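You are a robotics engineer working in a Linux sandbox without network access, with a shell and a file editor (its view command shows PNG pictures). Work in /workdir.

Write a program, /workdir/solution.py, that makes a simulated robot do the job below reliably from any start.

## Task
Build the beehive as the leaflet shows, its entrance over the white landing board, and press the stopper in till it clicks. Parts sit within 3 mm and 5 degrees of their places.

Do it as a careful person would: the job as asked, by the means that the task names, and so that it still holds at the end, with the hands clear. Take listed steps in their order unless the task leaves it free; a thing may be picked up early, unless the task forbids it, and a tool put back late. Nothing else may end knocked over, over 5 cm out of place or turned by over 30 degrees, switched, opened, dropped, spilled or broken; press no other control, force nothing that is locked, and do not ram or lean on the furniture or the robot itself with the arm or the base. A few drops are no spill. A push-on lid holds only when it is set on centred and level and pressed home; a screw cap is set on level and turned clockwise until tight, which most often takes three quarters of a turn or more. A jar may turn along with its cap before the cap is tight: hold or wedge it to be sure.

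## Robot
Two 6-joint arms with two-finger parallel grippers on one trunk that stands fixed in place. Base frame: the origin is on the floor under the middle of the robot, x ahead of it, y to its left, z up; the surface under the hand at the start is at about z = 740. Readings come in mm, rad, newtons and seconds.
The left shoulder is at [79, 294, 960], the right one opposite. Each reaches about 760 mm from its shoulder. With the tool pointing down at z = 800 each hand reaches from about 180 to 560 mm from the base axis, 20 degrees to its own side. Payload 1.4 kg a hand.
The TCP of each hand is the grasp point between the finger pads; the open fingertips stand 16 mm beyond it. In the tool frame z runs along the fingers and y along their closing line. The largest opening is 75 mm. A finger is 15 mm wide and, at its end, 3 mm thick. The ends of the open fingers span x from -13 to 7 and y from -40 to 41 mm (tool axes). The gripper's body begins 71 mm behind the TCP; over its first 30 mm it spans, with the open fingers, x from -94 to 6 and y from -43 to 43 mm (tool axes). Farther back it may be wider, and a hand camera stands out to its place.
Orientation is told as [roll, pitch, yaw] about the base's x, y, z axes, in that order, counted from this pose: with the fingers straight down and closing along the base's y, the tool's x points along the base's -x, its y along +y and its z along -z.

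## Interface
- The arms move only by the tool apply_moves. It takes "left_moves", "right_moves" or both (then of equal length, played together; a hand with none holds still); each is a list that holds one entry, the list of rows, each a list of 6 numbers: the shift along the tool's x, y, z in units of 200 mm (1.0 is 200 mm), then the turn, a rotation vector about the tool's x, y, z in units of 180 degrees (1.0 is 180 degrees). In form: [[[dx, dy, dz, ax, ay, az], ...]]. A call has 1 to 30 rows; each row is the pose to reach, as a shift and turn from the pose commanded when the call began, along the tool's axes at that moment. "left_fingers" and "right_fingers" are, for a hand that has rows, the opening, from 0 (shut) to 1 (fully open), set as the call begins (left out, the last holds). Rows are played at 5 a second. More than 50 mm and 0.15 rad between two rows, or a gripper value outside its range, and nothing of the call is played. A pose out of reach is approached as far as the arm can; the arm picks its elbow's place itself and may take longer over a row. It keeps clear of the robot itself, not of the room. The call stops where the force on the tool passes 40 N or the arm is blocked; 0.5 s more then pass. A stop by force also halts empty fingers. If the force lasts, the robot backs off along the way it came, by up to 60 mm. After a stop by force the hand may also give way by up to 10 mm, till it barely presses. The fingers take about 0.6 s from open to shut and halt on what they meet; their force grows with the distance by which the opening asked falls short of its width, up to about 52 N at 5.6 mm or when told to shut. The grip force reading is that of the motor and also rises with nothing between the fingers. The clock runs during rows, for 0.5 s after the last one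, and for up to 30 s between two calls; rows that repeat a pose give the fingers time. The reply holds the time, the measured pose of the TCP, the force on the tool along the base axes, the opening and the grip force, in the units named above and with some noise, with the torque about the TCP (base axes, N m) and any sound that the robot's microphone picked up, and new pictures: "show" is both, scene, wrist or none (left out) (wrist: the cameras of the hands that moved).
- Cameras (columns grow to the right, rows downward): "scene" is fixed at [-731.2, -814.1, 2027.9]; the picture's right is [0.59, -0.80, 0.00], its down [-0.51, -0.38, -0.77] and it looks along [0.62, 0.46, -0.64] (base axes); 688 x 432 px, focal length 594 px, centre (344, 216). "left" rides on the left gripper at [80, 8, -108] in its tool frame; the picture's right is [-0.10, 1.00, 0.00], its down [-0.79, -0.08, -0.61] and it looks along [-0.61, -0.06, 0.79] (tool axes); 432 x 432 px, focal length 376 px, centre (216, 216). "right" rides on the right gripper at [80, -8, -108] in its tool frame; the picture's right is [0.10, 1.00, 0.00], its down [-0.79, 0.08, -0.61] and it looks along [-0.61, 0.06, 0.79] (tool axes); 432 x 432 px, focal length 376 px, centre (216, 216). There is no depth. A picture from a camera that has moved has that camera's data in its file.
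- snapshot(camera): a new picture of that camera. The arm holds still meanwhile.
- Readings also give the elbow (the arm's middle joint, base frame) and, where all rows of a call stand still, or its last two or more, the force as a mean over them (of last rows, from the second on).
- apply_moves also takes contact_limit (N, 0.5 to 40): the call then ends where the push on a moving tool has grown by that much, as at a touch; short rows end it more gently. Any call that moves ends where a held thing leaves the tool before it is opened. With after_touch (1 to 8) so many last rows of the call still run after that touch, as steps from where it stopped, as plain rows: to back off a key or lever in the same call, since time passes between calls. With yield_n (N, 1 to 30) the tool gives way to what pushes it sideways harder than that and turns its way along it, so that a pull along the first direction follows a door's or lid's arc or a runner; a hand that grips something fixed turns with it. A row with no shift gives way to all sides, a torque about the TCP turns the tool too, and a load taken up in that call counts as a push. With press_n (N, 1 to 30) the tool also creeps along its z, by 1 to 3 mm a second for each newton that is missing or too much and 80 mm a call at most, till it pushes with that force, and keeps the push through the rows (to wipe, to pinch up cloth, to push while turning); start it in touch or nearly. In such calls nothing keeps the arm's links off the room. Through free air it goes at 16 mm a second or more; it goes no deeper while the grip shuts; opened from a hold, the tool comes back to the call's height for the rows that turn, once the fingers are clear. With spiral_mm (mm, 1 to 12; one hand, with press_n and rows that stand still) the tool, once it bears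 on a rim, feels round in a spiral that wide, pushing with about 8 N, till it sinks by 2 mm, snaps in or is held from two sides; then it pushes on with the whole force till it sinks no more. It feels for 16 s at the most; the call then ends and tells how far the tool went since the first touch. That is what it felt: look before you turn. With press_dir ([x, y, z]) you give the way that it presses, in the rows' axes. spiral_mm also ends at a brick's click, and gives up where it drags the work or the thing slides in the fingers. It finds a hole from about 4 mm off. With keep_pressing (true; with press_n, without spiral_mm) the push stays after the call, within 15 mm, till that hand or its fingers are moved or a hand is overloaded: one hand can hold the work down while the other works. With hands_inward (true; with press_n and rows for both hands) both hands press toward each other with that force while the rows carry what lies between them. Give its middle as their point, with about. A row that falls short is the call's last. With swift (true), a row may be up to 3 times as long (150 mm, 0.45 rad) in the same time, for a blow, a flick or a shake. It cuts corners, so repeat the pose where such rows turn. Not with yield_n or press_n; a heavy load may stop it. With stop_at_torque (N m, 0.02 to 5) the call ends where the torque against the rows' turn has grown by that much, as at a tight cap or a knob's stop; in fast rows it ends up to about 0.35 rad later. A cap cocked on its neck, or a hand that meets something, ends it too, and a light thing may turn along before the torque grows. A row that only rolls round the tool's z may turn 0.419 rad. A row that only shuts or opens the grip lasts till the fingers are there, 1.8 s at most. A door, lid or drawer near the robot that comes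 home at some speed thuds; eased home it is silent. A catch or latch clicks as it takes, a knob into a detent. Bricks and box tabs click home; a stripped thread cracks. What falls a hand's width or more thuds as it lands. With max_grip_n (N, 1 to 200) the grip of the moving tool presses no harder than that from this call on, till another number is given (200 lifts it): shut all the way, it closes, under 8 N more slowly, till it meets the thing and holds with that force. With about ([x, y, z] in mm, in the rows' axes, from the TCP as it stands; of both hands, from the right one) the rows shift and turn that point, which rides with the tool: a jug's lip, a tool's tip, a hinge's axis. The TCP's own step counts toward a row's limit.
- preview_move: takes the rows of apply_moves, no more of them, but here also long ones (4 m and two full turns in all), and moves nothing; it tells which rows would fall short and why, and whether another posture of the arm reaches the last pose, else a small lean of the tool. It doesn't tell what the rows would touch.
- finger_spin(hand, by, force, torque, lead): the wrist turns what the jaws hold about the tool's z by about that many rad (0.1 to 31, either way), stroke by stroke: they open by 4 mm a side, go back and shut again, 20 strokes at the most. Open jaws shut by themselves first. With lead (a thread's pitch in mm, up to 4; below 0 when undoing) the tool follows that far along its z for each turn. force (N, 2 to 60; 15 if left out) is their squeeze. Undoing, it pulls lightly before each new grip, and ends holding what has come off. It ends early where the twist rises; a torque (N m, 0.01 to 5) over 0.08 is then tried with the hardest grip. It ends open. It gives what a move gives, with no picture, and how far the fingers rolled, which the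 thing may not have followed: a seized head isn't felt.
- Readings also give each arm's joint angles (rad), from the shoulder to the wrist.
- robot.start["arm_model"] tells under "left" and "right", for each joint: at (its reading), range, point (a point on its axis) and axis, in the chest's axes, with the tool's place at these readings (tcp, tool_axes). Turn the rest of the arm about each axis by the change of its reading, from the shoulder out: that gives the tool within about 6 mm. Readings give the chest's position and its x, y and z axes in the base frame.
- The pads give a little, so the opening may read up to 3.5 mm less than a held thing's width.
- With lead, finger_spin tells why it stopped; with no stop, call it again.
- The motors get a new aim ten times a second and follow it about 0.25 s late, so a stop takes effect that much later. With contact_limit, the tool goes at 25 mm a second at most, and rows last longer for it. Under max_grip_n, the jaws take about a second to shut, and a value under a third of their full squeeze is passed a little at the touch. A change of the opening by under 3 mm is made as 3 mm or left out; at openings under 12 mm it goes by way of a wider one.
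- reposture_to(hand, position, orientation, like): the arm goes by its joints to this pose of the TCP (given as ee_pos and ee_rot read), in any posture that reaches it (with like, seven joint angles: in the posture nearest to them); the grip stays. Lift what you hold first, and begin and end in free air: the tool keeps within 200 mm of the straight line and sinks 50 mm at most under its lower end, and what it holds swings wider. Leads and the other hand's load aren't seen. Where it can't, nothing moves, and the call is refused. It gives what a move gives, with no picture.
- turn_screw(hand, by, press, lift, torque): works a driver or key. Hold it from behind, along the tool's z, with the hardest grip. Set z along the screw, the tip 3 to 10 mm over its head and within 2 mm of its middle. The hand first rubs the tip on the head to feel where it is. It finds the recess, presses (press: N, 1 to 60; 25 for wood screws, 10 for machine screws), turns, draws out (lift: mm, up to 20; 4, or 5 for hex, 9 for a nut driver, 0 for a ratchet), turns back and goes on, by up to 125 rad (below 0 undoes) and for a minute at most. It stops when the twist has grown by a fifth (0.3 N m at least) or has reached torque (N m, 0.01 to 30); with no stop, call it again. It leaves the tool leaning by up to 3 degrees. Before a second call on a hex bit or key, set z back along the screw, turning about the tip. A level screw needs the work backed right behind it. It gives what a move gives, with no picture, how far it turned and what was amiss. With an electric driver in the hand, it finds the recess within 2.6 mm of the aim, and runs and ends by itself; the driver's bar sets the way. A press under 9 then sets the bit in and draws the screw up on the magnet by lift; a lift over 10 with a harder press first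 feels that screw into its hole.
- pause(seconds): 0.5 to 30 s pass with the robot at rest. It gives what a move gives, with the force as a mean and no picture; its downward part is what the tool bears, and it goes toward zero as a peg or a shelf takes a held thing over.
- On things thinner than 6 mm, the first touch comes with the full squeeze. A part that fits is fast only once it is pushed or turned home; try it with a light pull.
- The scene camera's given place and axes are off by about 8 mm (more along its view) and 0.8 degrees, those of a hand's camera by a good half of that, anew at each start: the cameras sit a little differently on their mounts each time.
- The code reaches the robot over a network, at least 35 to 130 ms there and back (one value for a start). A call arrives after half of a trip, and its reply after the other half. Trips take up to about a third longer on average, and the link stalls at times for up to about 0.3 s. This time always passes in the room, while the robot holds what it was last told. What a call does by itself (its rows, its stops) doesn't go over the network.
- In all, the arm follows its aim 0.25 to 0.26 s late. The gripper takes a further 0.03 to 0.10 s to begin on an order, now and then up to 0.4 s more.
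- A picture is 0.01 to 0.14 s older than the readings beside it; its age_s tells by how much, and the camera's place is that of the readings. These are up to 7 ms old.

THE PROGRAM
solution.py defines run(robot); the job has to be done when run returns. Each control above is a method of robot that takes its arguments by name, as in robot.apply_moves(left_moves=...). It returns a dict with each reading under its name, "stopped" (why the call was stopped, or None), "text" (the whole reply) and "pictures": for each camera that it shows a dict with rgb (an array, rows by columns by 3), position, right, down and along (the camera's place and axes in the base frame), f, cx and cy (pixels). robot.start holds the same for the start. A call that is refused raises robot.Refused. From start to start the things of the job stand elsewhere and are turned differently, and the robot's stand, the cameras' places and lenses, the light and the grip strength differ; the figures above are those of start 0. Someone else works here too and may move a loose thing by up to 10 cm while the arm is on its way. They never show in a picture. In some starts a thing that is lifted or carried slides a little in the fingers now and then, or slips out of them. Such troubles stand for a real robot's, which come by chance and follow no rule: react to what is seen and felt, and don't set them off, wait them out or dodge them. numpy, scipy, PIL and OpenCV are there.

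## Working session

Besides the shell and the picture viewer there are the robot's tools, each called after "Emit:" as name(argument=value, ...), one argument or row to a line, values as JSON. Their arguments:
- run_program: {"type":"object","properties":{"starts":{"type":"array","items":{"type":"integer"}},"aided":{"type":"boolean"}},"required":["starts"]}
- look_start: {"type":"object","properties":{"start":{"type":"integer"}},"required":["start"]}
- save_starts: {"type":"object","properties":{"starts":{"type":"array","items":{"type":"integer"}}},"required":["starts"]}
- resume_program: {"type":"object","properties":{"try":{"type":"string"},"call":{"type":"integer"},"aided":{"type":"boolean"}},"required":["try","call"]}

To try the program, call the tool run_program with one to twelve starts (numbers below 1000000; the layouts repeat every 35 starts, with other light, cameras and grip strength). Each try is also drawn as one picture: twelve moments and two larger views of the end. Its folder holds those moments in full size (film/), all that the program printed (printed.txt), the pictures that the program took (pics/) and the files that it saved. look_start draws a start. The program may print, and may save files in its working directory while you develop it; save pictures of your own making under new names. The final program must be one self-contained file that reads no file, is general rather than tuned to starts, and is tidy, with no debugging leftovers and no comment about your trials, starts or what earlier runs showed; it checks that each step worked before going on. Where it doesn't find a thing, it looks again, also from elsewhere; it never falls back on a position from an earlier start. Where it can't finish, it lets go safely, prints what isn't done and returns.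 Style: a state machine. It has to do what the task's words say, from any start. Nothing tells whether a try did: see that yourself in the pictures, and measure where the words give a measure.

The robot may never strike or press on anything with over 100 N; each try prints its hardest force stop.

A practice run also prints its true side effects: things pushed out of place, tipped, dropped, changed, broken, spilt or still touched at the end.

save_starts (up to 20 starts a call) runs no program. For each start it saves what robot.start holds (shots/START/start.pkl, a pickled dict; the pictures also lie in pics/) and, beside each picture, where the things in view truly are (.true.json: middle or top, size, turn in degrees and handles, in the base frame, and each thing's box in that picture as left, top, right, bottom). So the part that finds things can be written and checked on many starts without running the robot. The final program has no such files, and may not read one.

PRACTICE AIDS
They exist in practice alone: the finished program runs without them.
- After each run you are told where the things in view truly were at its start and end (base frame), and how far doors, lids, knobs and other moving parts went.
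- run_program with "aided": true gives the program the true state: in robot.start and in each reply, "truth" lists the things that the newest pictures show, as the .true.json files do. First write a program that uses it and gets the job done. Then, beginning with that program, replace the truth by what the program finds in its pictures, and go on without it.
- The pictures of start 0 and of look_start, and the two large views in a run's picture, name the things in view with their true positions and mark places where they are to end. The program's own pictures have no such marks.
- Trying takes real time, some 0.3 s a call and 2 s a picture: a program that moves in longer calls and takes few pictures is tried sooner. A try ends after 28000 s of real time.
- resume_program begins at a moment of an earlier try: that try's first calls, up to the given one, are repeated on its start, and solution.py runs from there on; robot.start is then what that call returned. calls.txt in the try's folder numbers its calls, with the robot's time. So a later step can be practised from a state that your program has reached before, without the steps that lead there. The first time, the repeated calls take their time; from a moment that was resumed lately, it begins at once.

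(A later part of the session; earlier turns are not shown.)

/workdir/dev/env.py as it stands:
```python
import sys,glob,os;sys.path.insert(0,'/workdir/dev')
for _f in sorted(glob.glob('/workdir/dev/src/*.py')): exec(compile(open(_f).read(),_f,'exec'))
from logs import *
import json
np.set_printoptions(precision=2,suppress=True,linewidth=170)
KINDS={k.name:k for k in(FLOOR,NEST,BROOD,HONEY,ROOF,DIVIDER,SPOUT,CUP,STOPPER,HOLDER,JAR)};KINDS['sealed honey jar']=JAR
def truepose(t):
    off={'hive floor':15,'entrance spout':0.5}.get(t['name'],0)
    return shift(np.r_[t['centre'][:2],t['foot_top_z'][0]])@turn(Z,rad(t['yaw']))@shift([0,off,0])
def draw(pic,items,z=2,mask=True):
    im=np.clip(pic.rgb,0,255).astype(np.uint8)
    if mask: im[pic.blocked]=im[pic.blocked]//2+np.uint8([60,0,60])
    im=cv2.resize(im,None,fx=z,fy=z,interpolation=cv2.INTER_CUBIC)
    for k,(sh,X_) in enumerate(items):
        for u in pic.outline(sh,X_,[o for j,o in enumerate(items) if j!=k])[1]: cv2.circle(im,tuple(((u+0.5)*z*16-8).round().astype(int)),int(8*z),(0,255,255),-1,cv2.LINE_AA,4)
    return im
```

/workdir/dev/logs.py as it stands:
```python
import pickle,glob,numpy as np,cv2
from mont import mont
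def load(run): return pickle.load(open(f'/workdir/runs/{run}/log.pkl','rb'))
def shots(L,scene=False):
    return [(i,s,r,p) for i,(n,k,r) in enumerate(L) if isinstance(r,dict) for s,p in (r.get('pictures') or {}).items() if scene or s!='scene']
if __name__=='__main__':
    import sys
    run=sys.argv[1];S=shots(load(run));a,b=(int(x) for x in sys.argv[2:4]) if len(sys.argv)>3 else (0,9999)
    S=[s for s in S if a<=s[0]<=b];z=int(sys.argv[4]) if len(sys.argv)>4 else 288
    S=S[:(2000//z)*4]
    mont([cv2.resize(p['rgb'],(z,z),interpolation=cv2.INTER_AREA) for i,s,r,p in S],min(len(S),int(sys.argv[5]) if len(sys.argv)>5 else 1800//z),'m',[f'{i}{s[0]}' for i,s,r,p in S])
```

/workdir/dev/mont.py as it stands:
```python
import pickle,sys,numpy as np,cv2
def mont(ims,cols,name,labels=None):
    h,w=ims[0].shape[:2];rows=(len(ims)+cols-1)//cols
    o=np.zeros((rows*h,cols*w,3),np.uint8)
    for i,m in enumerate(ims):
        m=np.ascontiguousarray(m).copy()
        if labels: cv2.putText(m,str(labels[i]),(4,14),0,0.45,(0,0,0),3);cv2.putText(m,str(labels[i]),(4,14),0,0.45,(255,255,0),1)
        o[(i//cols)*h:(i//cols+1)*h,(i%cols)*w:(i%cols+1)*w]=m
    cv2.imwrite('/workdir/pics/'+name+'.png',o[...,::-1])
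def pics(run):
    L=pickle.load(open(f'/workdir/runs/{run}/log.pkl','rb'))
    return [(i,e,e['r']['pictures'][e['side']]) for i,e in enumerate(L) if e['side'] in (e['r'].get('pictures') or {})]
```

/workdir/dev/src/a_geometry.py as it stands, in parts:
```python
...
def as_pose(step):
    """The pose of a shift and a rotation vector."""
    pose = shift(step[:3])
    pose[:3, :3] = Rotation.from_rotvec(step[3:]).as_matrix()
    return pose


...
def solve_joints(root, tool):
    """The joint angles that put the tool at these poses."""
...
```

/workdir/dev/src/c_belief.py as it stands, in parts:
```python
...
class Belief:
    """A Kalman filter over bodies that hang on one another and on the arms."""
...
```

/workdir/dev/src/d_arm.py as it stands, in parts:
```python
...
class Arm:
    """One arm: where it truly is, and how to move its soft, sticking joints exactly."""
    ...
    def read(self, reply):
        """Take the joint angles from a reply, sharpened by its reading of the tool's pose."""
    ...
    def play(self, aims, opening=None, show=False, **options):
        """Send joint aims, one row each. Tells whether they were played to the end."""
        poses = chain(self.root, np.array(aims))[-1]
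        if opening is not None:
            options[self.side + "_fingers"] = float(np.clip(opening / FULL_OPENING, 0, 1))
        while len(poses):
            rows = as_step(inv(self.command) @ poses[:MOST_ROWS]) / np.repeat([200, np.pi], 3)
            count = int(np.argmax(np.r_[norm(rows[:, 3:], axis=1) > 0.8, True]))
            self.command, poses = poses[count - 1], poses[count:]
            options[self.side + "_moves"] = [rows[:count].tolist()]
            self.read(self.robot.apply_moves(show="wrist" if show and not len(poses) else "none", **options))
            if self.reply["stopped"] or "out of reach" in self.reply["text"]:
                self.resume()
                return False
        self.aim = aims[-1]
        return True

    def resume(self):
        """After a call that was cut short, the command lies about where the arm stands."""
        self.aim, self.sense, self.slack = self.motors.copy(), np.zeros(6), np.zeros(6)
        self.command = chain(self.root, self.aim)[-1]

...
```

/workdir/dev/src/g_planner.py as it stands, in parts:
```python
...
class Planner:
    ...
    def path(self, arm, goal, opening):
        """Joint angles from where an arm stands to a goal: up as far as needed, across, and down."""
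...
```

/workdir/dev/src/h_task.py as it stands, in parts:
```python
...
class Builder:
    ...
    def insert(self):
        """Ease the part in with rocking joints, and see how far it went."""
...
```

View /workdir/pics/m.png

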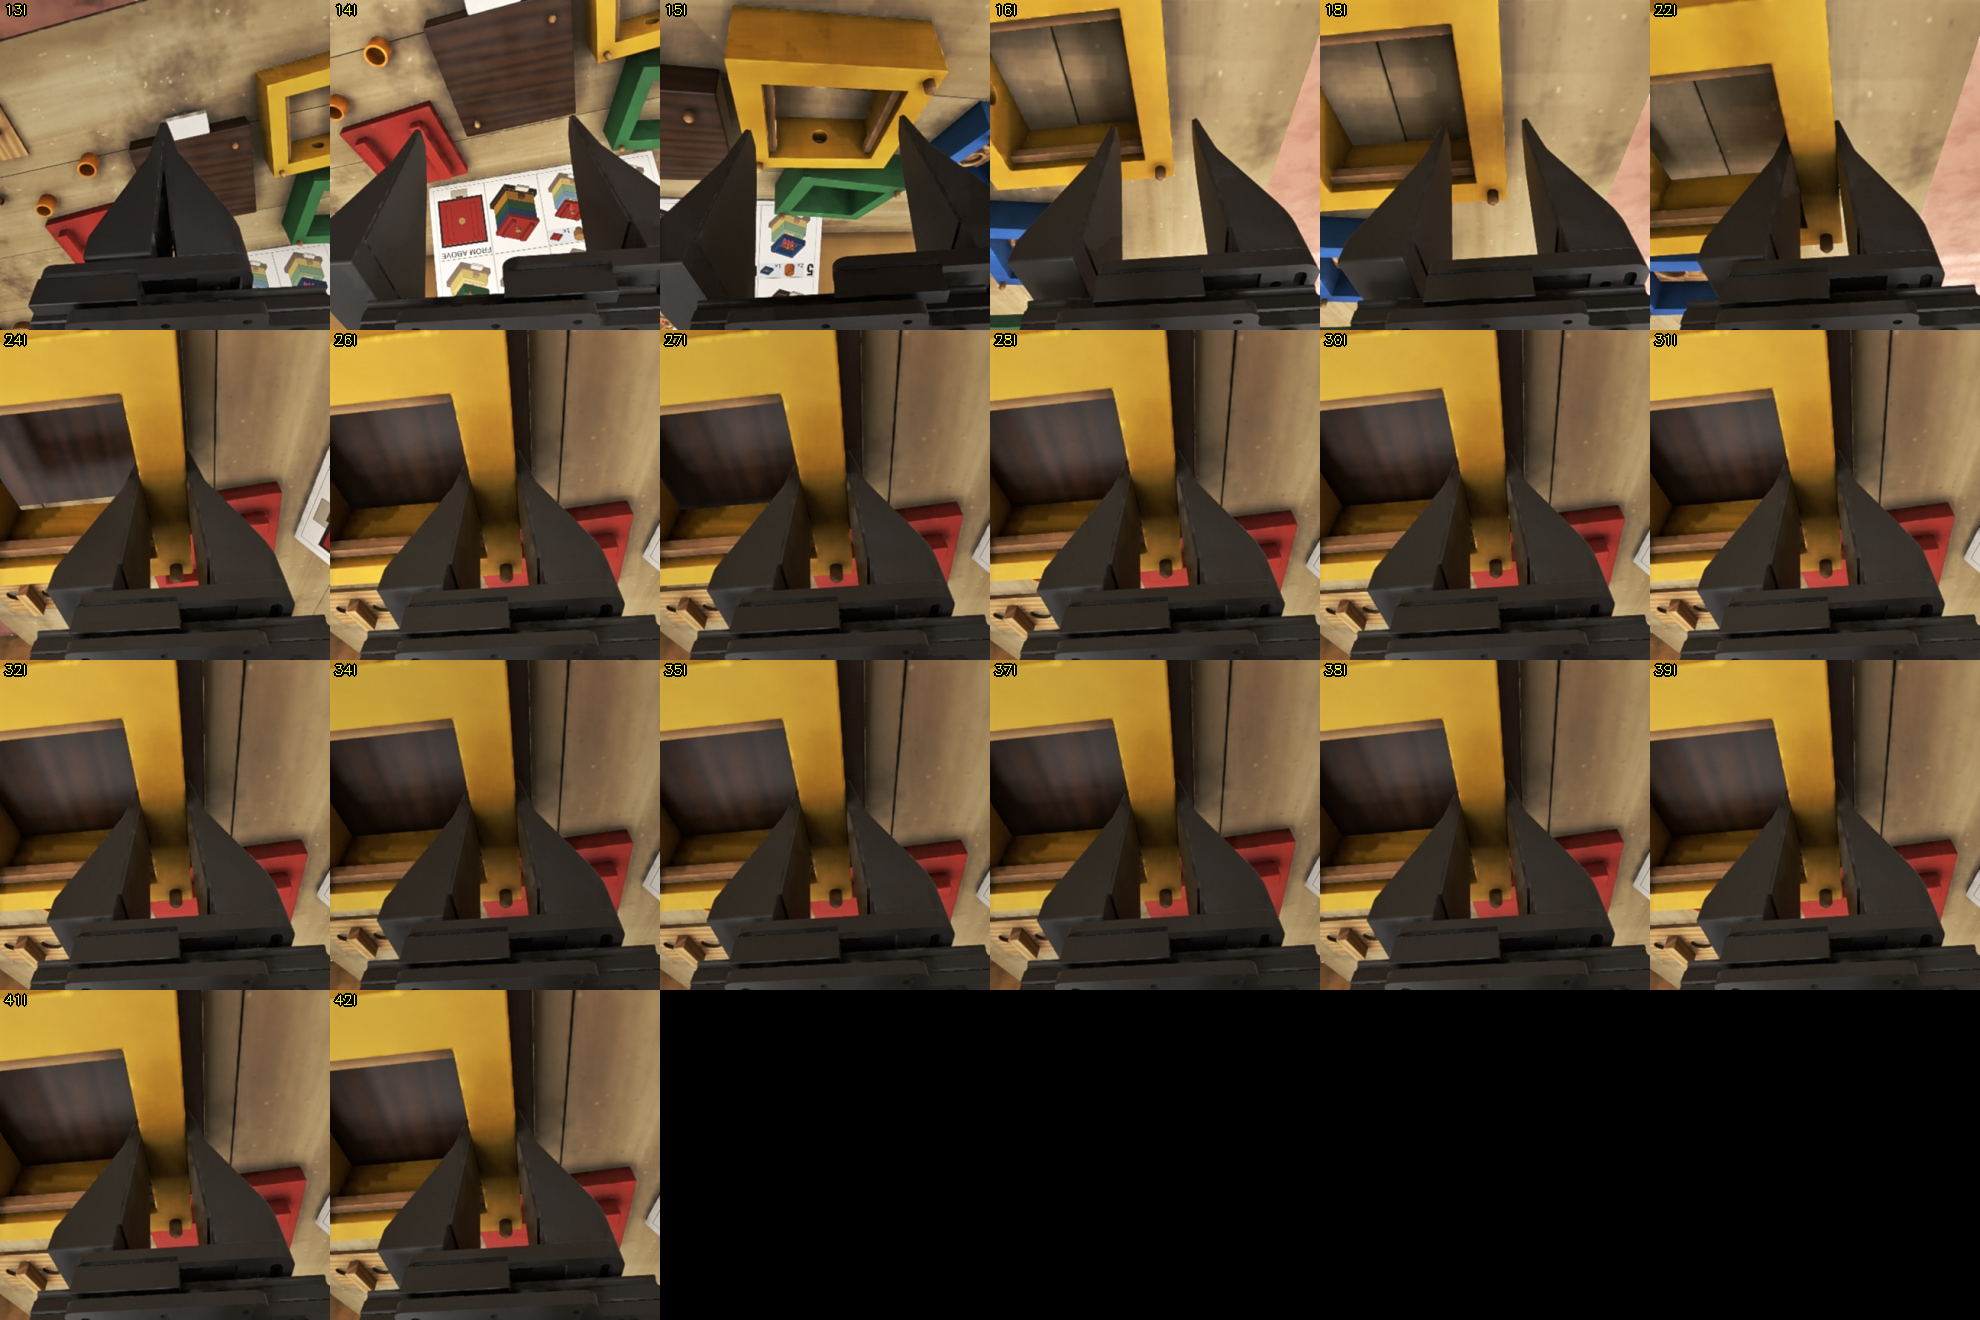

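```bash
cd /workdir; sed -n 90,200p runs/014_start5/out.txt; python3 dev/logs.py 014_start5 66 100 330 6
```

```text
INSERT #82 t=200 
  blind [ -3.4  -14.66  -1.45  -1.92  -0.01   1.31] [-5.3, -0.8, 0.6]
  inserted [ -4.84 -17.02  -1.24  -2.06   0.15   1.42] true [ -4.  -88.5  11. ] yaw 2 tilt 3
ALIGN #83 t=206 
  align True True [ -0.32 -20.25   2.43   0.37   0.18  -0.18] +- [0.21 0.41 0.23] true [  1.  -92.5  15. ] yaw 0 tilt 1
  align True True [  0.85 -20.16   0.48   0.22   0.04  -0.15] +- [0.19 0.38 0.21] true [  2.  -91.5  13. ] yaw 0 tilt 1
INSERT #86 t=212 
  blind [ 1.31  3.58 -1.84  0.31 -0.03 -0.38] [2.4, 5.9, -0.1]
  inserted [-0.7   1.54 -2.29  0.21  0.1   0.01] true [  0.  -71.5  11. ] yaw 0 tilt 1
RELEASE #87 t=217 
CHECK #90 t=222 
  check [ 0.58 -0.24 -3.19  2.32 -0.78 -0.42] true [  0.  -71.5   9. ] yaw 0 tilt 4
CHOOSE #90 t=222 
  plan left cost 4.8 tilt 28 hold 2 to seat
APPROACH #90 t=222 entrance spout
  seen True [-0.44 -0.24  0.19  0.01 -0.    0.  ]
  seen True [-0.85 -0.62  0.73  0.02  0.01  0.01]
GRASP #96 t=237 
  off grip [ 0.26  0.3   0.13 -0.12  0.1  -0.1 ]
  in hand True 25.2 [-0.79  0.04 -0.22 -0.22  0.38 -0.54] [0.38 0.8  0.43 0.51 1.18 1.07]
CARRY #98 t=241 
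ALIGN #99 t=242 
  align True None [  3.63 -18.42   3.29   0.4   -0.56  -0.21] +- [0.3  0.62 0.36] true [ -0.3 -69.6  16. ] yaw 1 tilt 2
  align True None [  3.7  -18.2    2.96   0.62  -0.5   -0.14] +- [0.28 0.56 0.33] true [ -0.3 -70.6  15. ] yaw 1 tilt 2
  align True None [  3.57 -18.17   2.98   0.86  -0.72   0.11] +- [0.27 0.52 0.31] true [ -0.3 -70.6  15. ] yaw 1 tilt 2
  align True None [  3.5  -17.95   2.78   0.77  -0.49   0.06] +- [0.26 0.49 0.3 ] true [ -0.3 -70.6  15. ] yaw 1 tilt 2
  align True None [  3.35 -18.02   2.73   0.96  -0.52  -0.04] +- [0.25 0.46 0.28] true [ -0.3 -70.6  15. ] yaw 0 tilt 2
INSERT #105 t=256 
  blind [-0.44 -8.06  2.57 -1.23  0.61 -1.12] [-7.3, 0.1, 6.0]
  inserted [ 0.6  -8.98  2.53 -1.36  0.64 -1.34] true [ -1.  -70.7  16. ] yaw 0 tilt 1
ALIGN #106 t=261 
  align True None [  0.44 -16.24   2.68   0.96  -0.27   0.75] +- [0.24 0.42 0.27] true [ -0.6 -76.7  15. ] yaw 2 tilt 2
  align True None [ -1.27 -18.89   2.51   0.43   0.27   0.28] +- [0.23 0.4  0.26] true [ -0.4 -79.7  15. ] yaw 2 tilt 1
  align True None [ -1.29 -18.93   2.25   0.75  -0.02   0.44] +- [0.22 0.39 0.25] true [ -0.4 -79.7  15. ] yaw 2 tilt 2
  align True None [ -1.22 -19.4    2.21   0.46   0.07   0.46] +- [0.21 0.37 0.23] true [ -0.4 -79.7  15. ] yaw 2 tilt 2
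  align True None [ -0.87 -19.72   2.13   0.43   0.33   0.27] +- [0.21 0.36 0.23] true [ -0.3 -80.7  15. ] yaw 1 tilt 2
INSERT #112 t=275 
  blind [ -3.36 -13.99   1.89  -2.24   1.33  -1.04] [-7.9, 1.3, 9.2]
  inserted [ -0.92 -15.35   1.69  -2.32   1.43  -1.26] true [ -0.7 -75.7  16. ] yaw 0 tilt 1
ALIGN #113 t=280 
  align True None [ -0.64 -17.17   1.9    0.79  -0.42   0.62] +- [0.22 0.39 0.25] true [ -1.6 -77.8  14. ] yaw 2 tilt 3
  align True None [ -0.41 -19.23   1.85   0.52  -0.25   0.48] +- [0.2  0.36 0.23] true [ -0.4 -79.7  14. ] yaw 2 tilt 3
  align True None [ -0.56 -19.49   1.79   0.26   0.13   0.13] +- [0.19 0.34 0.22] true [ -0.3 -80.7  15. ] yaw 1 tilt 2
  align True None [ -0.54 -19.6    1.58   0.51  -0.09   0.01] +- [0.18 0.33 0.21] true [ -0.3 -80.7  14. ] yaw 1 tilt 3
  align True None [ -0.46 -19.79   1.55   0.44  -0.04   0.03] +- [0.17 0.32 0.21] true [ -0.3 -80.7  14. ] yaw 1 tilt 3
INSERT #119 t=294 
  blind [ -3.28 -16.72   1.28  -2.77   1.42  -0.88] [-5.0, 1.4, 13.7]
  inserted [ -0.72 -19.34   1.3   -2.81   1.46  -1.33] true [ -0.4 -79.7  16. ] yaw 0 tilt 0
ALIGN #120 t=300 
  align True None [ -0.05 -19.18   1.01   0.21  -0.23   0.6 ] +- [0.2  0.37 0.24] true [ -0.4 -79.7  14. ] yaw 2 tilt 4
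  align True None [ -0.25 -19.71   1.2    0.56  -0.11   0.07] +- [0.18 0.33 0.21] true [ -0.4 -80.7  14. ] yaw 2 tilt 4
  align True None [ -0.29 -20.01   0.98   0.6    0.02   0.09] +- [0.17 0.31 0.2 ] true [ -0.4 -80.7  14. ] yaw 2 tilt 4
  align True None [ -0.43 -20.21   0.98   0.4    0.3    0.07] +- [0.17 0.31 0.2 ] true [ -0.4 -80.7  14. ] yaw 2 tilt 3
  align True None [ -0.28 -20.6    1.05   0.6    0.04   0.22] +- [0.16 0.3  0.19] true [ -0.3 -81.7  14. ] yaw 2 tilt 4
INSERT #126 t=314 
  blind [ -2.43 -17.41   1.08  -3.06   0.99  -1.16] [-4.9, 2.8, 14.1]
  inserted [ -0.68 -20.     0.65  -3.34   0.99  -1.61] true [ -0.4 -79.7  15. ] yaw 0 tilt 1
ALIGN #127 t=319 
  align True None [ -0.24 -20.53   0.37   0.09  -0.09   0.03] +- [0.19 0.33 0.21] true [ -0.4 -80.7  13. ] yaw 2 tilt 4
INSERT #129 t=323 
  blind [ -2.63 -17.57   0.38  -3.11   0.83  -1.25] [-5.3, 1.0, 13.6]
  inserted [ -0.33 -19.65   0.56  -3.06   0.83  -1.32] true [ -0.4 -79.7  15. ] yaw 0 tilt 1
RELEASE #130 t=328 
CHECK #133 t=333 
  check [  1.32 -22.05   1.56  -4.35   2.7   -2.33] true [ -0.1 -83.7   0. ] yaw 2 tilt 33
CHOOSE #133 t=333 
  plan left cost 4.8 tilt 28 hold 2 to seat
APPROACH #133 t=333 entrance spout
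  seen False [ -1.64 -12.66   3.44   0.01   0.08  -0.08]
CHOOSE #134 t=335 
  plan left cost 4.9 tilt 28 hold 2 to seat
APPROACH #134 t=335 entrance spout
  seen False [-0.15 -0.98  0.7  -0.   -0.   -0.  ]
  seen False [-0.19  0.33  0.54 -0.   -0.   -0.  ]
GRASP #139 t=344 
  off grip [ 1.49  0.6   0.5  -0.07  0.25  0.24]
CHOOSE #142 t=350 
  plan right cost 5.0 tilt 28 hold 2 to seat
APPROACH #142 t=350 entrance spout
  seen None [ 0.11 -0.05  0.06  0.   -0.    0.  ]
  seen None [ 0.15  0.    0.02  0.   -0.    0.  ]
GRASP #148 t=365 
  off grip [-1.71 -0.1  -0.87 -0.11 -0.1  -0.06]
CHOOSE #151 t=370 
FINISH #151 t=370 
Not done: entrance spout is not in place.
Not done: brood divider is not in place.
Not done: green brood box is not in place.
Not done: blue honey box is not in place.
Not done: feeder cup is not in place.
Not done: feeder cup is not in place.
Not done: red hive roof is not in place.
Not done: vent stopper is not in place.
real 570 cpu 25 sim 376.4 calls 155 pics 101 began 19:20:00
```

View /workdir/pics/m.png

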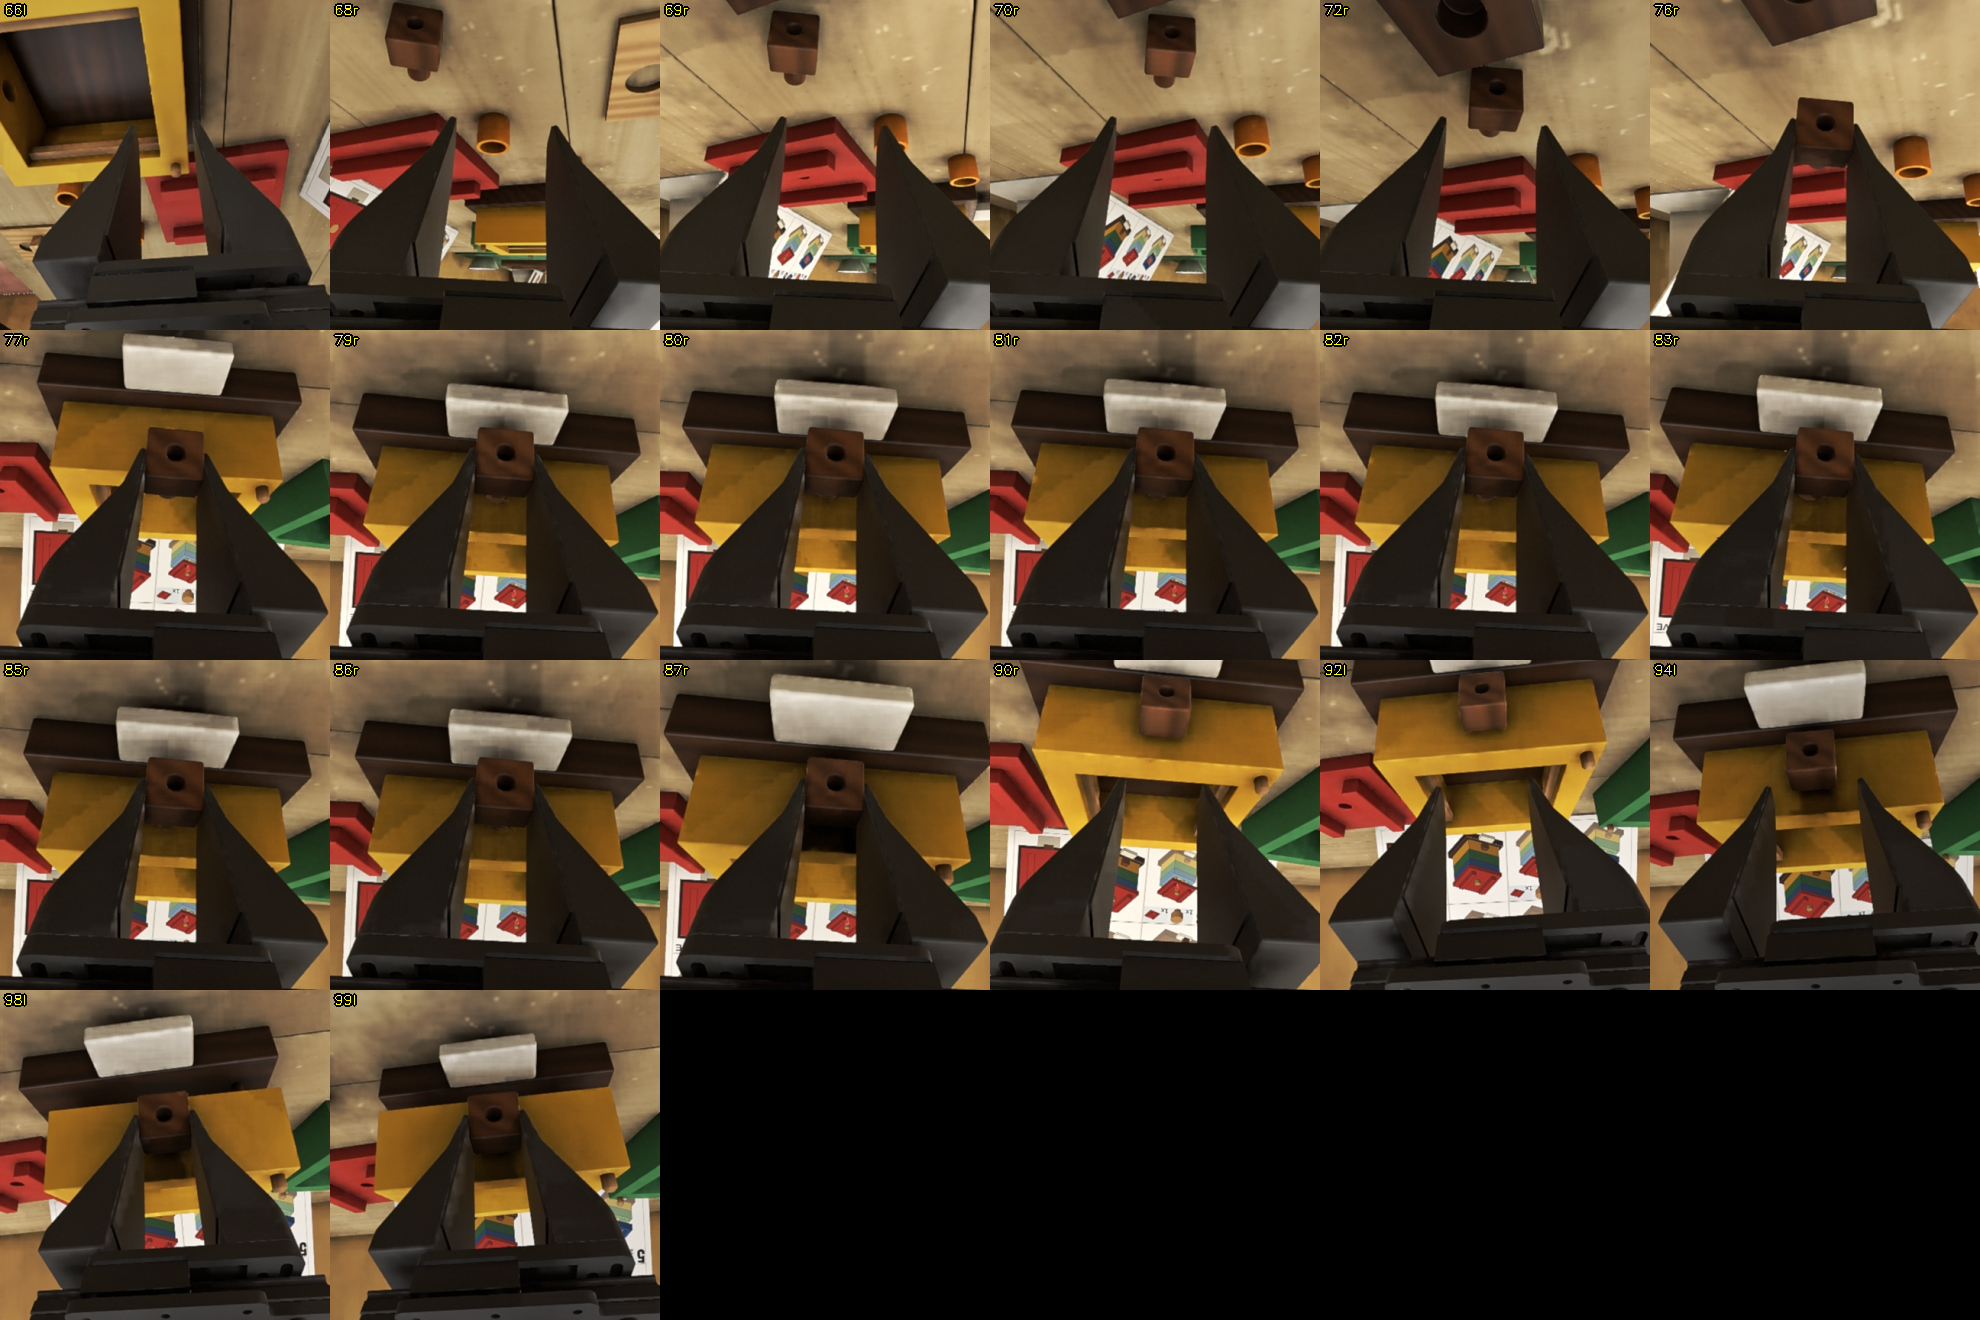

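```bash
cd /workdir/dev; cat > t_settle.py <<'E'
from env import *
class R: pass
def aims_of(run):
    L=load(run);r=R();r.start=L[0][2];b=Belief();arms={s:Arm(r,s,b) for s in('left','right')};out=[]
    for i,(n,k,rep) in enumerate(L):
        if n!='apply_moves' or not isinstance(rep,dict): continue
        for s,a in arms.items():
            if s+'_moves' in k:
                rows=np.array(k[s+'_moves'][0])*np.repeat([200,np.pi],3)
                poses=np.array([a.command@as_pose(x) for x in rows]);a.command=poses[-1];m0=a.motors;a.read(rep)
                out.append((i,s,solve_joints(a.root,poses),m0,a.motors,a.opening,rep))
                if rep['stopped'] or 'out of reach' in rep['text']: a.resume()
    return out
if __name__=='__main__':
    for run in sys.argv[1:]:
        for i,s,A,m0,m,op,rep in aims_of(run):
            if len(A)==9 and np.ptp(A,axis=0).max()<0.06 and i<100: print(i,s[0],'before',((m0-A[-1])*1000).round().astype(int),'after',((m-A[-1])*1000).round(1),round(op))
E
python3 t_settle.py 014_start15 014_start5; python3 - <<'E'
import sys;sys.path.insert(0,'/workdir/dev')
from logs import *
for run in('014_start5','014_start15'):
  for i,(n,k,r) in enumerate(load(run)):
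    t=[l for l in r['text'].split('\n') if not l.startswith(('left','right','chest','clock'))]
    if i in(0,20,21) or any('sound' in x or 'click' in x or 'thud' in x for x in t): print(i,str(t)[:400])
E
```

```text
18 l before [  3 -10   9   3   2  -6] after [ 5.3  2.1  2.7  0.8 -0.4 -2.5] 38
20 l before [ 3 -5  4  6 -2 -2] after [ 3.4  3.   4.3  3.3  0.1 -1.1] 38
25 l before [ -1   8  15   2 -19  -2] after [  1.5   9.7  12.5   4.3 -17.7  -1.2] 20
26 l before [  3  11  15   5 -29  -1] after [  1.1  15.6  11.9   5.9 -17.9  -1.2] 20
27 l before [  1  20  12   7 -22  -1] after [  1.4  15.7  12.8   2.3 -19.1  -3.3] 20
28 l before [  2  17  13  -1 -21  -5] after [  1.6  18.6  10.4   3.8 -18.7  -2. ] 20
31 l before [  0  20  14  -4 -17  -3] after [  0.8  14.8  13.7   3.6 -18.2  -1. ] 20
39 r before [ 1  0 11 -1  6  3] after [ 3.   4.4 -0.8  1.  -1.7 -5.2] 44
41 r before [  2  -1  15 -14  -2  -4] after [ 1.1  0.3  4.4  0.8 -1.9  0.5] 44
69 l before [-3  2  1  3  0  7] after [-0.   4.8  3.5 -3.1 -0.4  1.3] 44
71 l before [ 3 -7  9  0 -5 -3] after [ 2.6  4.4  2.4  3.2 -0.9  1.5] 44
76 l before [ -6  -2  10  18 -19   5] after [ -1.6   6.5   5.5  18.4 -12.6   4. ] 25
77 l before [ -1   3   6  12 -14  -2] after [  1.1   4.4   2.1  15.1 -13.3  -1.9] 25
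78 l before [  4   1   0  11 -17 -11] after [  0.8   2.3  -1.1  13.4 -12.8   0.7] 25
79 l before [  1  -2  -3   9 -14   0] after [ -0.9  -2.8   1.7   3.6 -10.7   1.1] 25
80 l before [ -1  -8   3  -5 -10   0] after [-1.3 -4.2 -3.5  3.6 -9.5 -5.4] 25
83 l before [  5  -2   0 -36   4   3] after [  4.3  -2.3  -5.1 -20.    2.4   0.3] 25
84 l before [  6  -3  -8 -31  10   3] after [  3.3  -3.8  -6.7 -29.9  10.8  -2.1] 25
85 l before [  5  -4  -9 -39  19  -2] after [  5.2  -4.2  -9.4 -34.   15.3  -1.3] 25
86 l before [  6  -5 -11 -40  22   1] after [  4.6  -6.9 -10.6 -37.7  21.6   1. ] 25
87 l before [  5  -9 -12 -42  28   4] after [  3.  -12.6  -7.2 -42.7  22.8   1. ] 25
90 l before [  8  -5 -23 -50  31  -1] after [  7.2  -9.9 -14.3 -56.   26.1  -2.9] 25
91 l before [  9 -12 -15 -68  32  -3] after [  6.7 -16.2 -13.2 -59.1  28.7   0.4] 25
92 l before [  8 -20 -12 -64  30   2] after [  7.1 -19.4 -14.9 -58.9  30.2  -2.8] 25
93 l before [  7 -22 -17 -59  32  -3] after [  6.7 -22.4 -16.7 -56.9  30.9  -2.1] 25
94 l before [  6 -25 -19 -56  33  -2] after [  5.6 -25.1 -19.2 -54.6  32.8  -0.6] 25
97 l before [  4 -21 -28 -62  38  -9] after [  4.6 -22.  -22.8 -66.9  39.8  -0.3] 25
98 l before [  2 -22 -24 -77  50   7] after [  4.1 -23.6 -22.  -75.2  44.2  -2. ] 25
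99 l before [  4 -24 -21 -87  48  -3] after [  4.1 -24.1 -26.2 -79.1  45.3   1.4] 25
18 l before [ 4  3  4 -4  4  4] after [-1.2  3.2 -0.2 -0.5  3.6  3.4] 38
20 l before [ 1  0 -1  4  2  0] after [ 2.3  5.3 -2.1 -1.3 -3.  -3.7] 38
72 r before [-1 -5 11  0  1  3] after [-1.1  3.5  3.8 -0.5 -0.8  0.5] 44
74 r before [-4 -4  9 -2  1  5] after [ 0.9  4.4  3.3 -1.1 -1.2  2.7] 44
94 l before [ 0 -1  5 -4  4  6] after [ 3.4  3.   3.  -1.9 -0.4 -0.4] 44
96 l before [ 3 -3  5 -3 -1 -4] after [ 3.5  1.2  2.7 -1.  -0.6  0.1] 44
0 []
20 []
21 []
0 []
20 []
21 []
```

```bash
cd /workdir/dev; python3 - <<'E'
from t_settle import *
for run,a,b in(('014_start15',42,62),('014_start5',75,88)):
  for i,s,A,m0,m,op,rep in aims_of(run):
    if a<=i<=b: print(i,s[0],len(A),'ptp',(np.ptp(A,axis=0)*1000).round().astype(int),'before',((m0-A[-1])*1000).round().astype(int),'after',((m-A[-1])*1000).round().astype(int),m.round(2),rep['right_ft_force'])
E
```

```text
42 r 5 ptp [0 0 0 0 0 0] before [ 1  0  4  1 -2  1] after [ 1  0  4  2 -3  1] [ 0.16  0.57  0.43 -0.86  0.51  1.79] [-2.0, -0.6, -0.1]
43 r 5 ptp [  0  87  40 120   1   1] before [   0   99   50 -131    0   -1] after [ -1  16  12 -11   2  -1] [ 0.16  0.49  0.39 -0.74  0.51  1.79] [0.2, 0.6, -2.4]
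44 r 28 ptp [ 935  436  726  306  927 2847] before [-935 -285  670    6  928 2847] after [ -4 -10  -8  10   7   7] [ 1.09  0.77 -0.29 -0.74 -0.41 -1.05] [-4.1, -9.7, -0.9]
45 r 1 ptp [0 0 0 0 0 0] before [ -4 -27 -40  59   7   7] after [ -2  -6 -22  21   7   7] [ 1.09  0.79 -0.27 -0.78 -0.41 -1.05] [0.7, 0.8, 1.9]
46 r 4 ptp [13 20 68 97 22 21] before [ 13 -32 -99 133 -20 -21] after [  6 -18  -5  10 -10  -9] [ 1.09  0.8  -0.18 -0.9  -0.4  -1.04] [0.2, 0.8, 1.4]
47 r 9 ptp [20 62 44 40 36 32] before [ 5 -8 13 -4 -4 -1] after [ 1  3 -1  3  0 -1] [ 1.08  0.81 -0.19 -0.89 -0.4  -1.04] [0.7, 2.2, -0.6]
48 r 22 ptp [59 78 98 42 54 56] before [ 45 -33  74  12  28 -35] after [26 -2  9 51 52 -1] [ 1.06  0.84 -0.26 -0.85 -0.38 -1.  ] [-3.5, 1.5, 1.0]
49 r 4 ptp [43 45 75 25 25 45] before [-24  48 -73  50  47  47] after [-1 18  4  2  8  8] [ 1.09  0.81 -0.18 -0.9  -0.41 -1.04] [2.7, 4.9, -1.8]
50 r 9 ptp [20 62 44 40 36 32] before [  1   3  24 -15  -1   1] after [  3   7 -11   6   2  -2] [ 1.09  0.82 -0.22 -0.88 -0.41 -1.04] [1.0, 1.8, -0.4]
51 r 9 ptp [20 62 44 40 36 32] before [  6   7 -22   9  -1  -3] after [ 0  1  5  1  2 -3] [ 1.08  0.81 -0.19 -0.89 -0.41 -1.04] [-1.5, -5.4, -0.1]
52 r 9 ptp [20 62 44 40 36 32] before [-5 -1 11  1  6 -6] after [ 2  3  7 -2 -1 -5] [ 1.09  0.81 -0.19 -0.89 -0.42 -1.04] [2.2, 4.5, -0.3]
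53 r 9 ptp [20 62 44 40 36 32] before [ 1  5  9 -2  0 -6] after [2 4 1 4 1 0] [ 1.09  0.81 -0.2  -0.88 -0.41 -1.04] [1.0, 4.2, 0.2]
54 r 9 ptp [20 62 44 40 36 32] before [ 2  5 -3  6  3  5] after [ 0  3 10 -3 -1  2] [ 1.09  0.81 -0.19 -0.89 -0.42 -1.04] [-0.8, -2.6, -0.4]
55 r 22 ptp [ 59  80 106  40  46  62] before [ 47 -35  92   3  16 -40] after [23 -4 16 56 57  1] [ 1.06  0.84 -0.26 -0.84 -0.38 -1.  ] [-6.3, -3.0, -0.3]
56 r 5 ptp [44 45 77 41 41 49] before [-27  46 -65  53  53  52] after [ -5  28 -16  18  13   9] [ 1.09  0.82 -0.21 -0.88 -0.42 -1.04] [3.4, 5.6, -1.8]
57 r 9 ptp [20 62 44 40 36 32] before [ -3  18 -13  14   8   1] after [ 3  2  2  4 -2 -4] [ 1.09  0.81 -0.2  -0.89 -0.43 -1.05] [1.8, 4.7, -1.4]
58 r 9 ptp [20 62 44 40 36 32] before [  3  -1   0   6 -11  -7] after [ 1 -2 10  3 -2  1] [ 1.09  0.81 -0.19 -0.89 -0.42 -1.04] [-1.2, -0.8, -0.2]
59 r 9 ptp [20 62 44 40 36 32] before [ 0 -5 14  3 -1  1] after [ 1 -1  4  4  3 -2] [ 1.09  0.81 -0.2  -0.89 -0.42 -1.04] [-0.7, -2.8, 0.1]
60 r 9 ptp [20 62 44 40 36 32] before [ 1 -1  1  5  6 -3] after [ 2  5 -3 10  0 -1] [ 1.09  0.82 -0.2  -0.88 -0.42 -1.04] [4.0, 4.0, -0.9]
61 r 9 ptp [20 62 44 40 36 32] before [ 3 10 -9 15  0  0] after [ 2  6  3 -1  3 -1] [ 1.09  0.81 -0.19 -0.9  -0.42 -1.04] [2.2, 4.7, -0.3]
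62 r 22 ptp [ 62  78 103  38  47  62] before [ 52 -30  82   1  21 -42] after [ 8  5 18  5 26 -2] [ 1.05  0.85 -0.25 -0.89 -0.41 -1.  ] [2.2, 5.4, -1.9]
75 r 5 ptp [0 0 0 0 0 0] before [ 1  4  3 -1 -1  3] after [ 1  4  4 -1 -3  2] [ 0.05  0.71  0.2  -1.12  0.41  1.01] [2.1, -0.5, -0.1]
76 r 5 ptp [  2  80  39 109   1   2] before [   4   94   48 -120   -2    0] after [ 0 22  6 -7 -2  1] [ 0.04  0.64  0.16 -1.    0.41  1.01] [-4.1, 1.0, -2.2]
77 r 20 ptp [ 991  383  696  449  827 1998] before [-988 -246  589 -316  824 1999] after [ -5 -16  -9  14  11   9] [ 1.02  0.87 -0.44 -0.67 -0.4  -0.98] [1.4, -0.2, 2.0]
78 r 4 ptp [ 2 44 33 71  2 19] before [ -7 -66 -53 101  13 -17] after [ -2 -19   8   2   4  -4] [ 1.03  0.91 -0.38 -0.77 -0.41 -0.97] [-4.1, -10.2, 0.5]
79 r 9 ptp [20 65 44 40 36 32] before [  3  -6  30 -14  -5   2] after [1 7 2 5 0 1] [ 1.03  0.93 -0.4  -0.75 -0.4  -0.97] [0.5, -1.2, -0.4]
80 r 9 ptp [20 65 44 40 36 32] before [  3  18 -16  20   2   8] after [-1  7  2  3  1 -1] [ 1.02  0.92 -0.39 -0.77 -0.41 -0.98] [-1.1, 0.8, 1.2]
81 r 9 ptp [20 64 44 40 36 32] before [-1  9 -5  6 -1 -6] after [ 1  3  4 -1  0  0] [ 1.03  0.91 -0.38 -0.78 -0.41 -0.97] [2.7, 5.2, -0.1]
82 r 9 ptp [20 64 44 40 36 32] before [ 1 -1  8 -8  0  1] after [0 3 3 0 2 0] [ 1.03  0.91 -0.38 -0.77 -0.4  -0.97] [1.6, 4.5, 0.2]
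83 r 22 ptp [ 60  94 122  40  45  59] before [ 48 -49 104  -7  18 -38] after [27 -3 18 41 58  0] [ 1.    0.96 -0.47 -0.72 -0.36 -0.94] [-5.3, -0.8, 0.6]
84 r 4 ptp [ 41  58 102  36  28  40] before [-22  62 -93  56  53  43] after [-6 24 -8 11 10 12] [ 1.02  0.92 -0.39 -0.77 -0.41 -0.97] [2.6, 4.8, -1.2]
85 r 9 ptp [20 65 44 40 36 32] before [-4 11  4  2  1  6] after [0 3 1 3 1 1] [ 1.02  0.91 -0.39 -0.77 -0.41 -0.97] [1.3, 2.6, 0.0]
86 r 9 ptp [20 65 44 40 36 32] before [ 1  0  0  3 -4 -1] after [1 0 5 0 0 1] [ 1.02  0.91 -0.38 -0.77 -0.4  -0.97] [0.5, 0.8, 0.4]
87 r 22 ptp [ 57  95 124  41  44  58] before [ 45 -52 109  -8  14 -36] after [ 6  9  6 20 22  0] [ 0.98  0.97 -0.49 -0.74 -0.39 -0.93] [2.4, 5.9, -0.1]
88 r 4 ptp [11 36 24 22 20 18] before [1 1 4 1 0 1] after [0 2 1 6 5 2] [ 0.98  0.98 -0.49 -0.74 -0.39 -0.93] [-2.6, -4.0, -0.1]
```

```bash
cd /workdir/dev; cat x_fric.py | head -60; ls ../runs/010_start9 ../runs/008_start9 ../runs/007_start9; head -c 5000 ../runs/010_start9/out.txt 2>/dev/null || head -c 5000 ../runs/010_start9/printed.txt
```

```text
def line(a,b,n=30): return from_polar(np.linspace(to_polar(a),to_polar(b),n))
def run(robot):
    B=Belief();a=Arm(robot,'left',B)
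    q=a.solve(tool_pose([400,140,900],-0.2,rad(15)));a.follow(line(a.joints,q));G=chain(a.root,q)[-1]
    def show(t): print(t,((a.motors-q)*1000).round(1),(a.pose[:3,3]-G[:3,3]).round(1),a.reply['left_ft_force'])
    show('arr');F=a.friction(q)
    for k in range(5): a.read(robot.pause(seconds=2));show('pause')
    for name,prof in(('fade9',[2,-2,1.7,-1.5,1.3,-1.1,.9,-.6,0]),('fade25',[(-1)**i*(2.2-i*0.075) for i in range(24)]+[0]),('slow',list(np.repeat([2,-1.7,1.45,-1.25,1.1,-.95,.8,-.65,.5,-.35,0],2))),('one',[4,4,3,2,1,0,-1])):
        for k in range(6): a.play(q+np.outer(prof,F*SWAY));show(name)
    a.play(q+np.outer([-4,-4,-2,0,0],F))
    for k in range(24): a.play([q+F*0.7+0.001*k]);show('ramp%d'%k)
    for k in range(12): a.play([q+F*0.7+0.023-F*k/4]);show('back%d'%k)
../runs/007_start9:
calls.txt
film
film.png
pics
printed.txt
solution.py

../runs/008_start9:
calls.txt
film
film.png
out.txt
pics
printed.txt
solution.py

../runs/010_start9:
calls.txt
film
film.png
log.pkl
out.txt
pics
printed.txt
solution.py
arr [-5.1 -0.   6.1 -1.4  1.7  3. ] [-2.1 -0.9 -1.6] [-5.1, 2.5, -0.7]
pause [-5.3 -0.1  5.6 -1.3  1.6  3.1] [-2.  -1.1 -1.4] [-4.1, 2.1, -0.3]
pause [-5.5  0.   5.1 -1.5  1.6  3.2] [-1.9 -1.2 -1.3] [-4.5, 2.8, -0.4]
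pause [-5.5  0.6  3.9 -1.   1.6  3.2] [-1.7 -1.3 -1.2] [-3.1, 1.8, -0.5]
pause [-5.4 -0.1  4.  -1.2  1.9  3.1] [-1.6 -1.3 -1. ] [-4.0, 1.8, -1.2]
pause [-5.5 -0.1  4.1 -1.9  1.8  3.1] [-1.5 -1.4 -1. ] [-3.9, 2.4, 0.5]
fade9 [-1.6  1.7  3.6  2.3  1.2 -3.1] [-1.8  0.5 -1.6] [1.9, -0.1, -0.1]
fade9 [-1.   1.8  4.1  1.1 -0.2 -2.4] [-1.6  0.4 -1.7] [1.7, -0.8, 0.3]
fade9 [-2.1  1.9  1.5  5.   1.1  1.6] [-1.9  0.2 -1.2] [0.2, -0.7, 0.3]
fade9 [-0.4  1.1  1.  -0.9 -3.9  1.5] [-0.5 -0.7 -0.6] [-0.5, 0.2, -0.5]
fade9 [-0.7  3.  -1.3  2.4  0.   3.2] [-0.5 -0.2 -0.8] [1.1, -0.2, -0.3]
fade9 [-0.1  0.1  4.1  0.5 -2.6  1.5] [-1.5  0.1 -1.1] [-0.7, 0.7, -0.3]
fade25 [-1.8  2.3  2.9 -0.7  1.5  1.3] [-1.  -0.1 -1.6] [-2.9, 1.2, -0.8]
fade25 [-3.2  1.2  4.   0.7 -0.2 -2.3] [-1.8 -0.4 -1.5] [-2.9, 2.1, -0.8]
fade25 [-1.2  1.7  2.6  1.3  2.1 -1.4] [-1.1  0.5 -1.3] [0.3, -0.3, 0.4]
fade25 [ 1.6  1.2  2.5 -0.2 -1.9 -0.3] [-0.6  0.6 -1.1] [-0.7, 0.3, -0.6]
fade25 [ 0.2  2.1  3.6 -1.5  1.5  1.4] [-0.7  0.6 -1.7] [-1.5, 1.0, -0.8]
fade25 [-1.6  3.1  1.2 -1.  -2.1  3.1] [-0.7 -0.8 -1.4] [0.9, -1.2, 0.7]
slow [ 0.2  2.2  2.4 -0.8 -0.2  3.3] [-0.6  0.2 -1.4] [0.9, -1.2, -3.3]
slow [-1.3  3.2 -3.   4.3 -0.1  3.1] [-0.5 -0.5 -0.4] [-2.2, 0.7, -0.7]
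slow [-1.4  1.2  3.3  1.2 -2.2 -1.7] [-1.6 -0.2 -1.3] [0.5, -1.1, 0.2]
slow [ 1.1 -1.6  6.   0.1  0.1 -4.1] [-1.4  1.3 -1. ] [3.4, -1.2, 1.3]
slow [-1.7  3.1  2.8  1.2 -1.  -0.1] [-1.5 -0.1 -1.9] [-0.2, -0.8, -0.3]
slow [ 0.8  2.7  1.  -0.9 -0.6 -1. ] [-0.1  0.3 -1.2] [-1.2, 0.6, -1.1]
one [-1.6  8.4 -6.2  4.3  1.7  4.3] [ 0.1 -0.6 -1.5] [4.5, -0.8, 0.7]
one [-0.5  7.4 -4.5  6.  -1.8 -2. ] [-0.7 -0.1 -1.6] [2.7, -1.6, 0.3]
one [ 0.5  3.3  1.3  0.5 -3.4 -4.6] [-0.8  0.1 -1.5] [2.3, 0.5, 0.0]
one [-1.5  6.5 -1.2  3.  -4.   1.3] [-1.2 -0.8 -2. ] [7.8, -2.9, 1.0]
one [-1.3  3.8 -0.6  4.2 -2.   0.2] [-1.3 -0.3 -1.3] [8.2, -3.6, 1.3]
one [-3.6  2.4  4.2 -0.5  4.6 -2.1] [-1.4  0.1 -2. ] [2.3, -0.9, -1.3]
ramp0 [-1.1 -1.9  0.3 -1.9 -0.6  0.3] [ 0.2 -0.7  0.6] [1.0, -1.0, 2.3]
ramp1 [ 0.2  0.2 10.  -0.6  0.3 -2.4] [-2.6  1.5 -2.7] [-5.7, 1.9, -0.7]
ramp2 [ 0.  -0.4 10.8 -1.   1.7  5.1] [-2.7  1.3 -2.6] [2.6, -0.9, 1.3]
ramp3 [ 1.6 -0.3 11.2 -1.1  1.5  3.9] [-2.5  1.9 -2.8] [1.1, -0.7, 1.4]
ramp4 [ 3.5  1.3 11.1  2.9  2.3  3.5] [-3.1  3.2 -3.4] [1.6, -0.7, 1.1]
ramp5 [ 4.1  1.6 11.4  2.8  2.5  4.2] [-3.1  3.4 -3.6] [0.0, -0.5, 1.4]
ramp6 [ 5.6  2.6 10.7  5.4  2.8  8.5] [-3.3  4.  -3.8] [-1.2, 0.8, 1.3]
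ramp7 [ 7.2  2.3 12.4  5.6  2.5  8.7] [-3.6  4.7 -4.1] [0.1, 0.3, 1.3]
ramp8 [ 6.8  9.6 11.1 11.5  6.4  8.3] [-4.8  5.8 -6.4] [-2.2, 0.7, -0.2]
ramp9 [ 7.   9.8 11.2 11.4  6.4  8.2] [-4.8  5.9 -6.5] [-1.1, -0.1, 0.9]
ramp10 [ 8.6  9.1 12.1 11.3  8.6 12.5] [-4.6  6.6 -6.5] [1.0, 0.0, 1.3]
ramp11 [ 8.5  9.  14.8 11.4  8.4 12. ] [-5.4  7.  -7.2] [1.4, 0.0, 0.5]
ramp12 [10.  10.1 20.5 12.1  9.8 11.9] [-6.9  8.5 -9. ] [-5.3, 1.0, -0.3]
ramp13 [10.5 10.6 20.8 12.1 12.  17.7] [-6.8  8.8 -9.2] [-2.7, 1.8, 1.7]
ramp14 [11.7 10.5 20.5 11.5 11.3 17.6] [-6.5  9.  -9.1] [0.0, 0.0, 0.0]
ramp15 [15.4 11.7 23.2 15.4 12.1 16.9] [ -7.6  11.2 -10.2] [0.0, -0.5, 1.3]
ramp16 [15.5 12.1 23.3 15.1 13.1 16.9] [ -7.5  11.4 -10.4] [-1.2, -0.1, 1.3]
ramp17 [15.9 12.  24.  14.1 13.2 17.7] [ -7.4  11.5 -10.5] [-1.1, -0.7, 1.1]
ramp18 [17.2 18.7 23.7 24.2 16.1 17. ] [ -9.6  13.6 -12.8] [-2.3, 0.5, 0.2]
ramp19 [17.4 19.1 23.8 24.2 16.1 16.9] [ -9.6  13.7 -13. ] [-1.3, 0.6, 0.3]
ramp20 [17.8 21.1 23.5 25.2 18.3 23.3] [ -9.7  13.9 -13.6] [-2.1, 0.9, -0.8]
ramp21 [17.7 20.9 23.9 24.8 18.2 23.3] [ -9.8  13.9 -13.6] [-0.2, -0.5, 1.6]
ramp22 [19.9 21.1 26.6 23.7 18.3 23.2] [-10.   14.9 -14.3] [0.1, -1.2, 1.6]
ramp23 [20.6 21.2 28.9 25.  20.3 25.9] [-10.7  15.8 -14.9] [-2.7, 1.1, -0.2]
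back0 [20.6 21.  28.8 25.1 20.3 25.9] [-10.7  15.8 -14.8] [-1.7, 0.7, 0.5]
back1 [21.3 21.1 29.  23.9 18.7 25.5] [-10.5  15.7 -14.9] [-1.2, 0.1, -0.7]
back2 [19.9 21.5 28.9 23.9 18.8 25.2] [-10.7  15.2 -15. ] [-2.1, 1.3, -0.2]
back3 [18.8 21.2 29.2 23.8 18.7 25.7] [-10.9  14.9 -15. ] [-1.1, 0.3, -1.5]
back4 [20.8 21.  29.1 23.8 17.  24.3] [-10.7  15.3 -14.9] [-2.2, 1.2, -2.1]
back5 [17.5 21.4 23.9 24.4 18.2 22.3] [ -9.7  13.9 -13.8] [-2.6, 1.1, -2.6]
back6 [17.9 20.2 25.1 22.1 16.2 17.6] [ -9.5  13.8 -13.6] [0.3, -0.8, -1.4]
back7 [16.  21.1 20.2 21.5 16.9 19. ] [ -8.3  12.5 -12.7] [-1.4, 1.4, -2.2]
back8 [16.6 19.3 20.1 19.9 15.6 15.5] [ -7.7  12.5 -12.1] [-0.9, 0.4, -2.4]
back9 [17.8 18.2 14.9 19.  13.6 13.9] [ -5.9  11.8 -10.4] [3.3, -0.8, -1.8]
back10 [15.7  7.2 12.8  6.3 15.2 14.2] [-2.   9.5 -5.9] [-1.6, 1.1, -2.3]
back11 [16.   7.6 10.8  8.  14.2 14. ] [-1.9  9.4 -5.6] [-1.0, 1.2, -2.4]
real 95 cpu 0 sim 136.4 calls 68 pics 3 began 18:36:01
```

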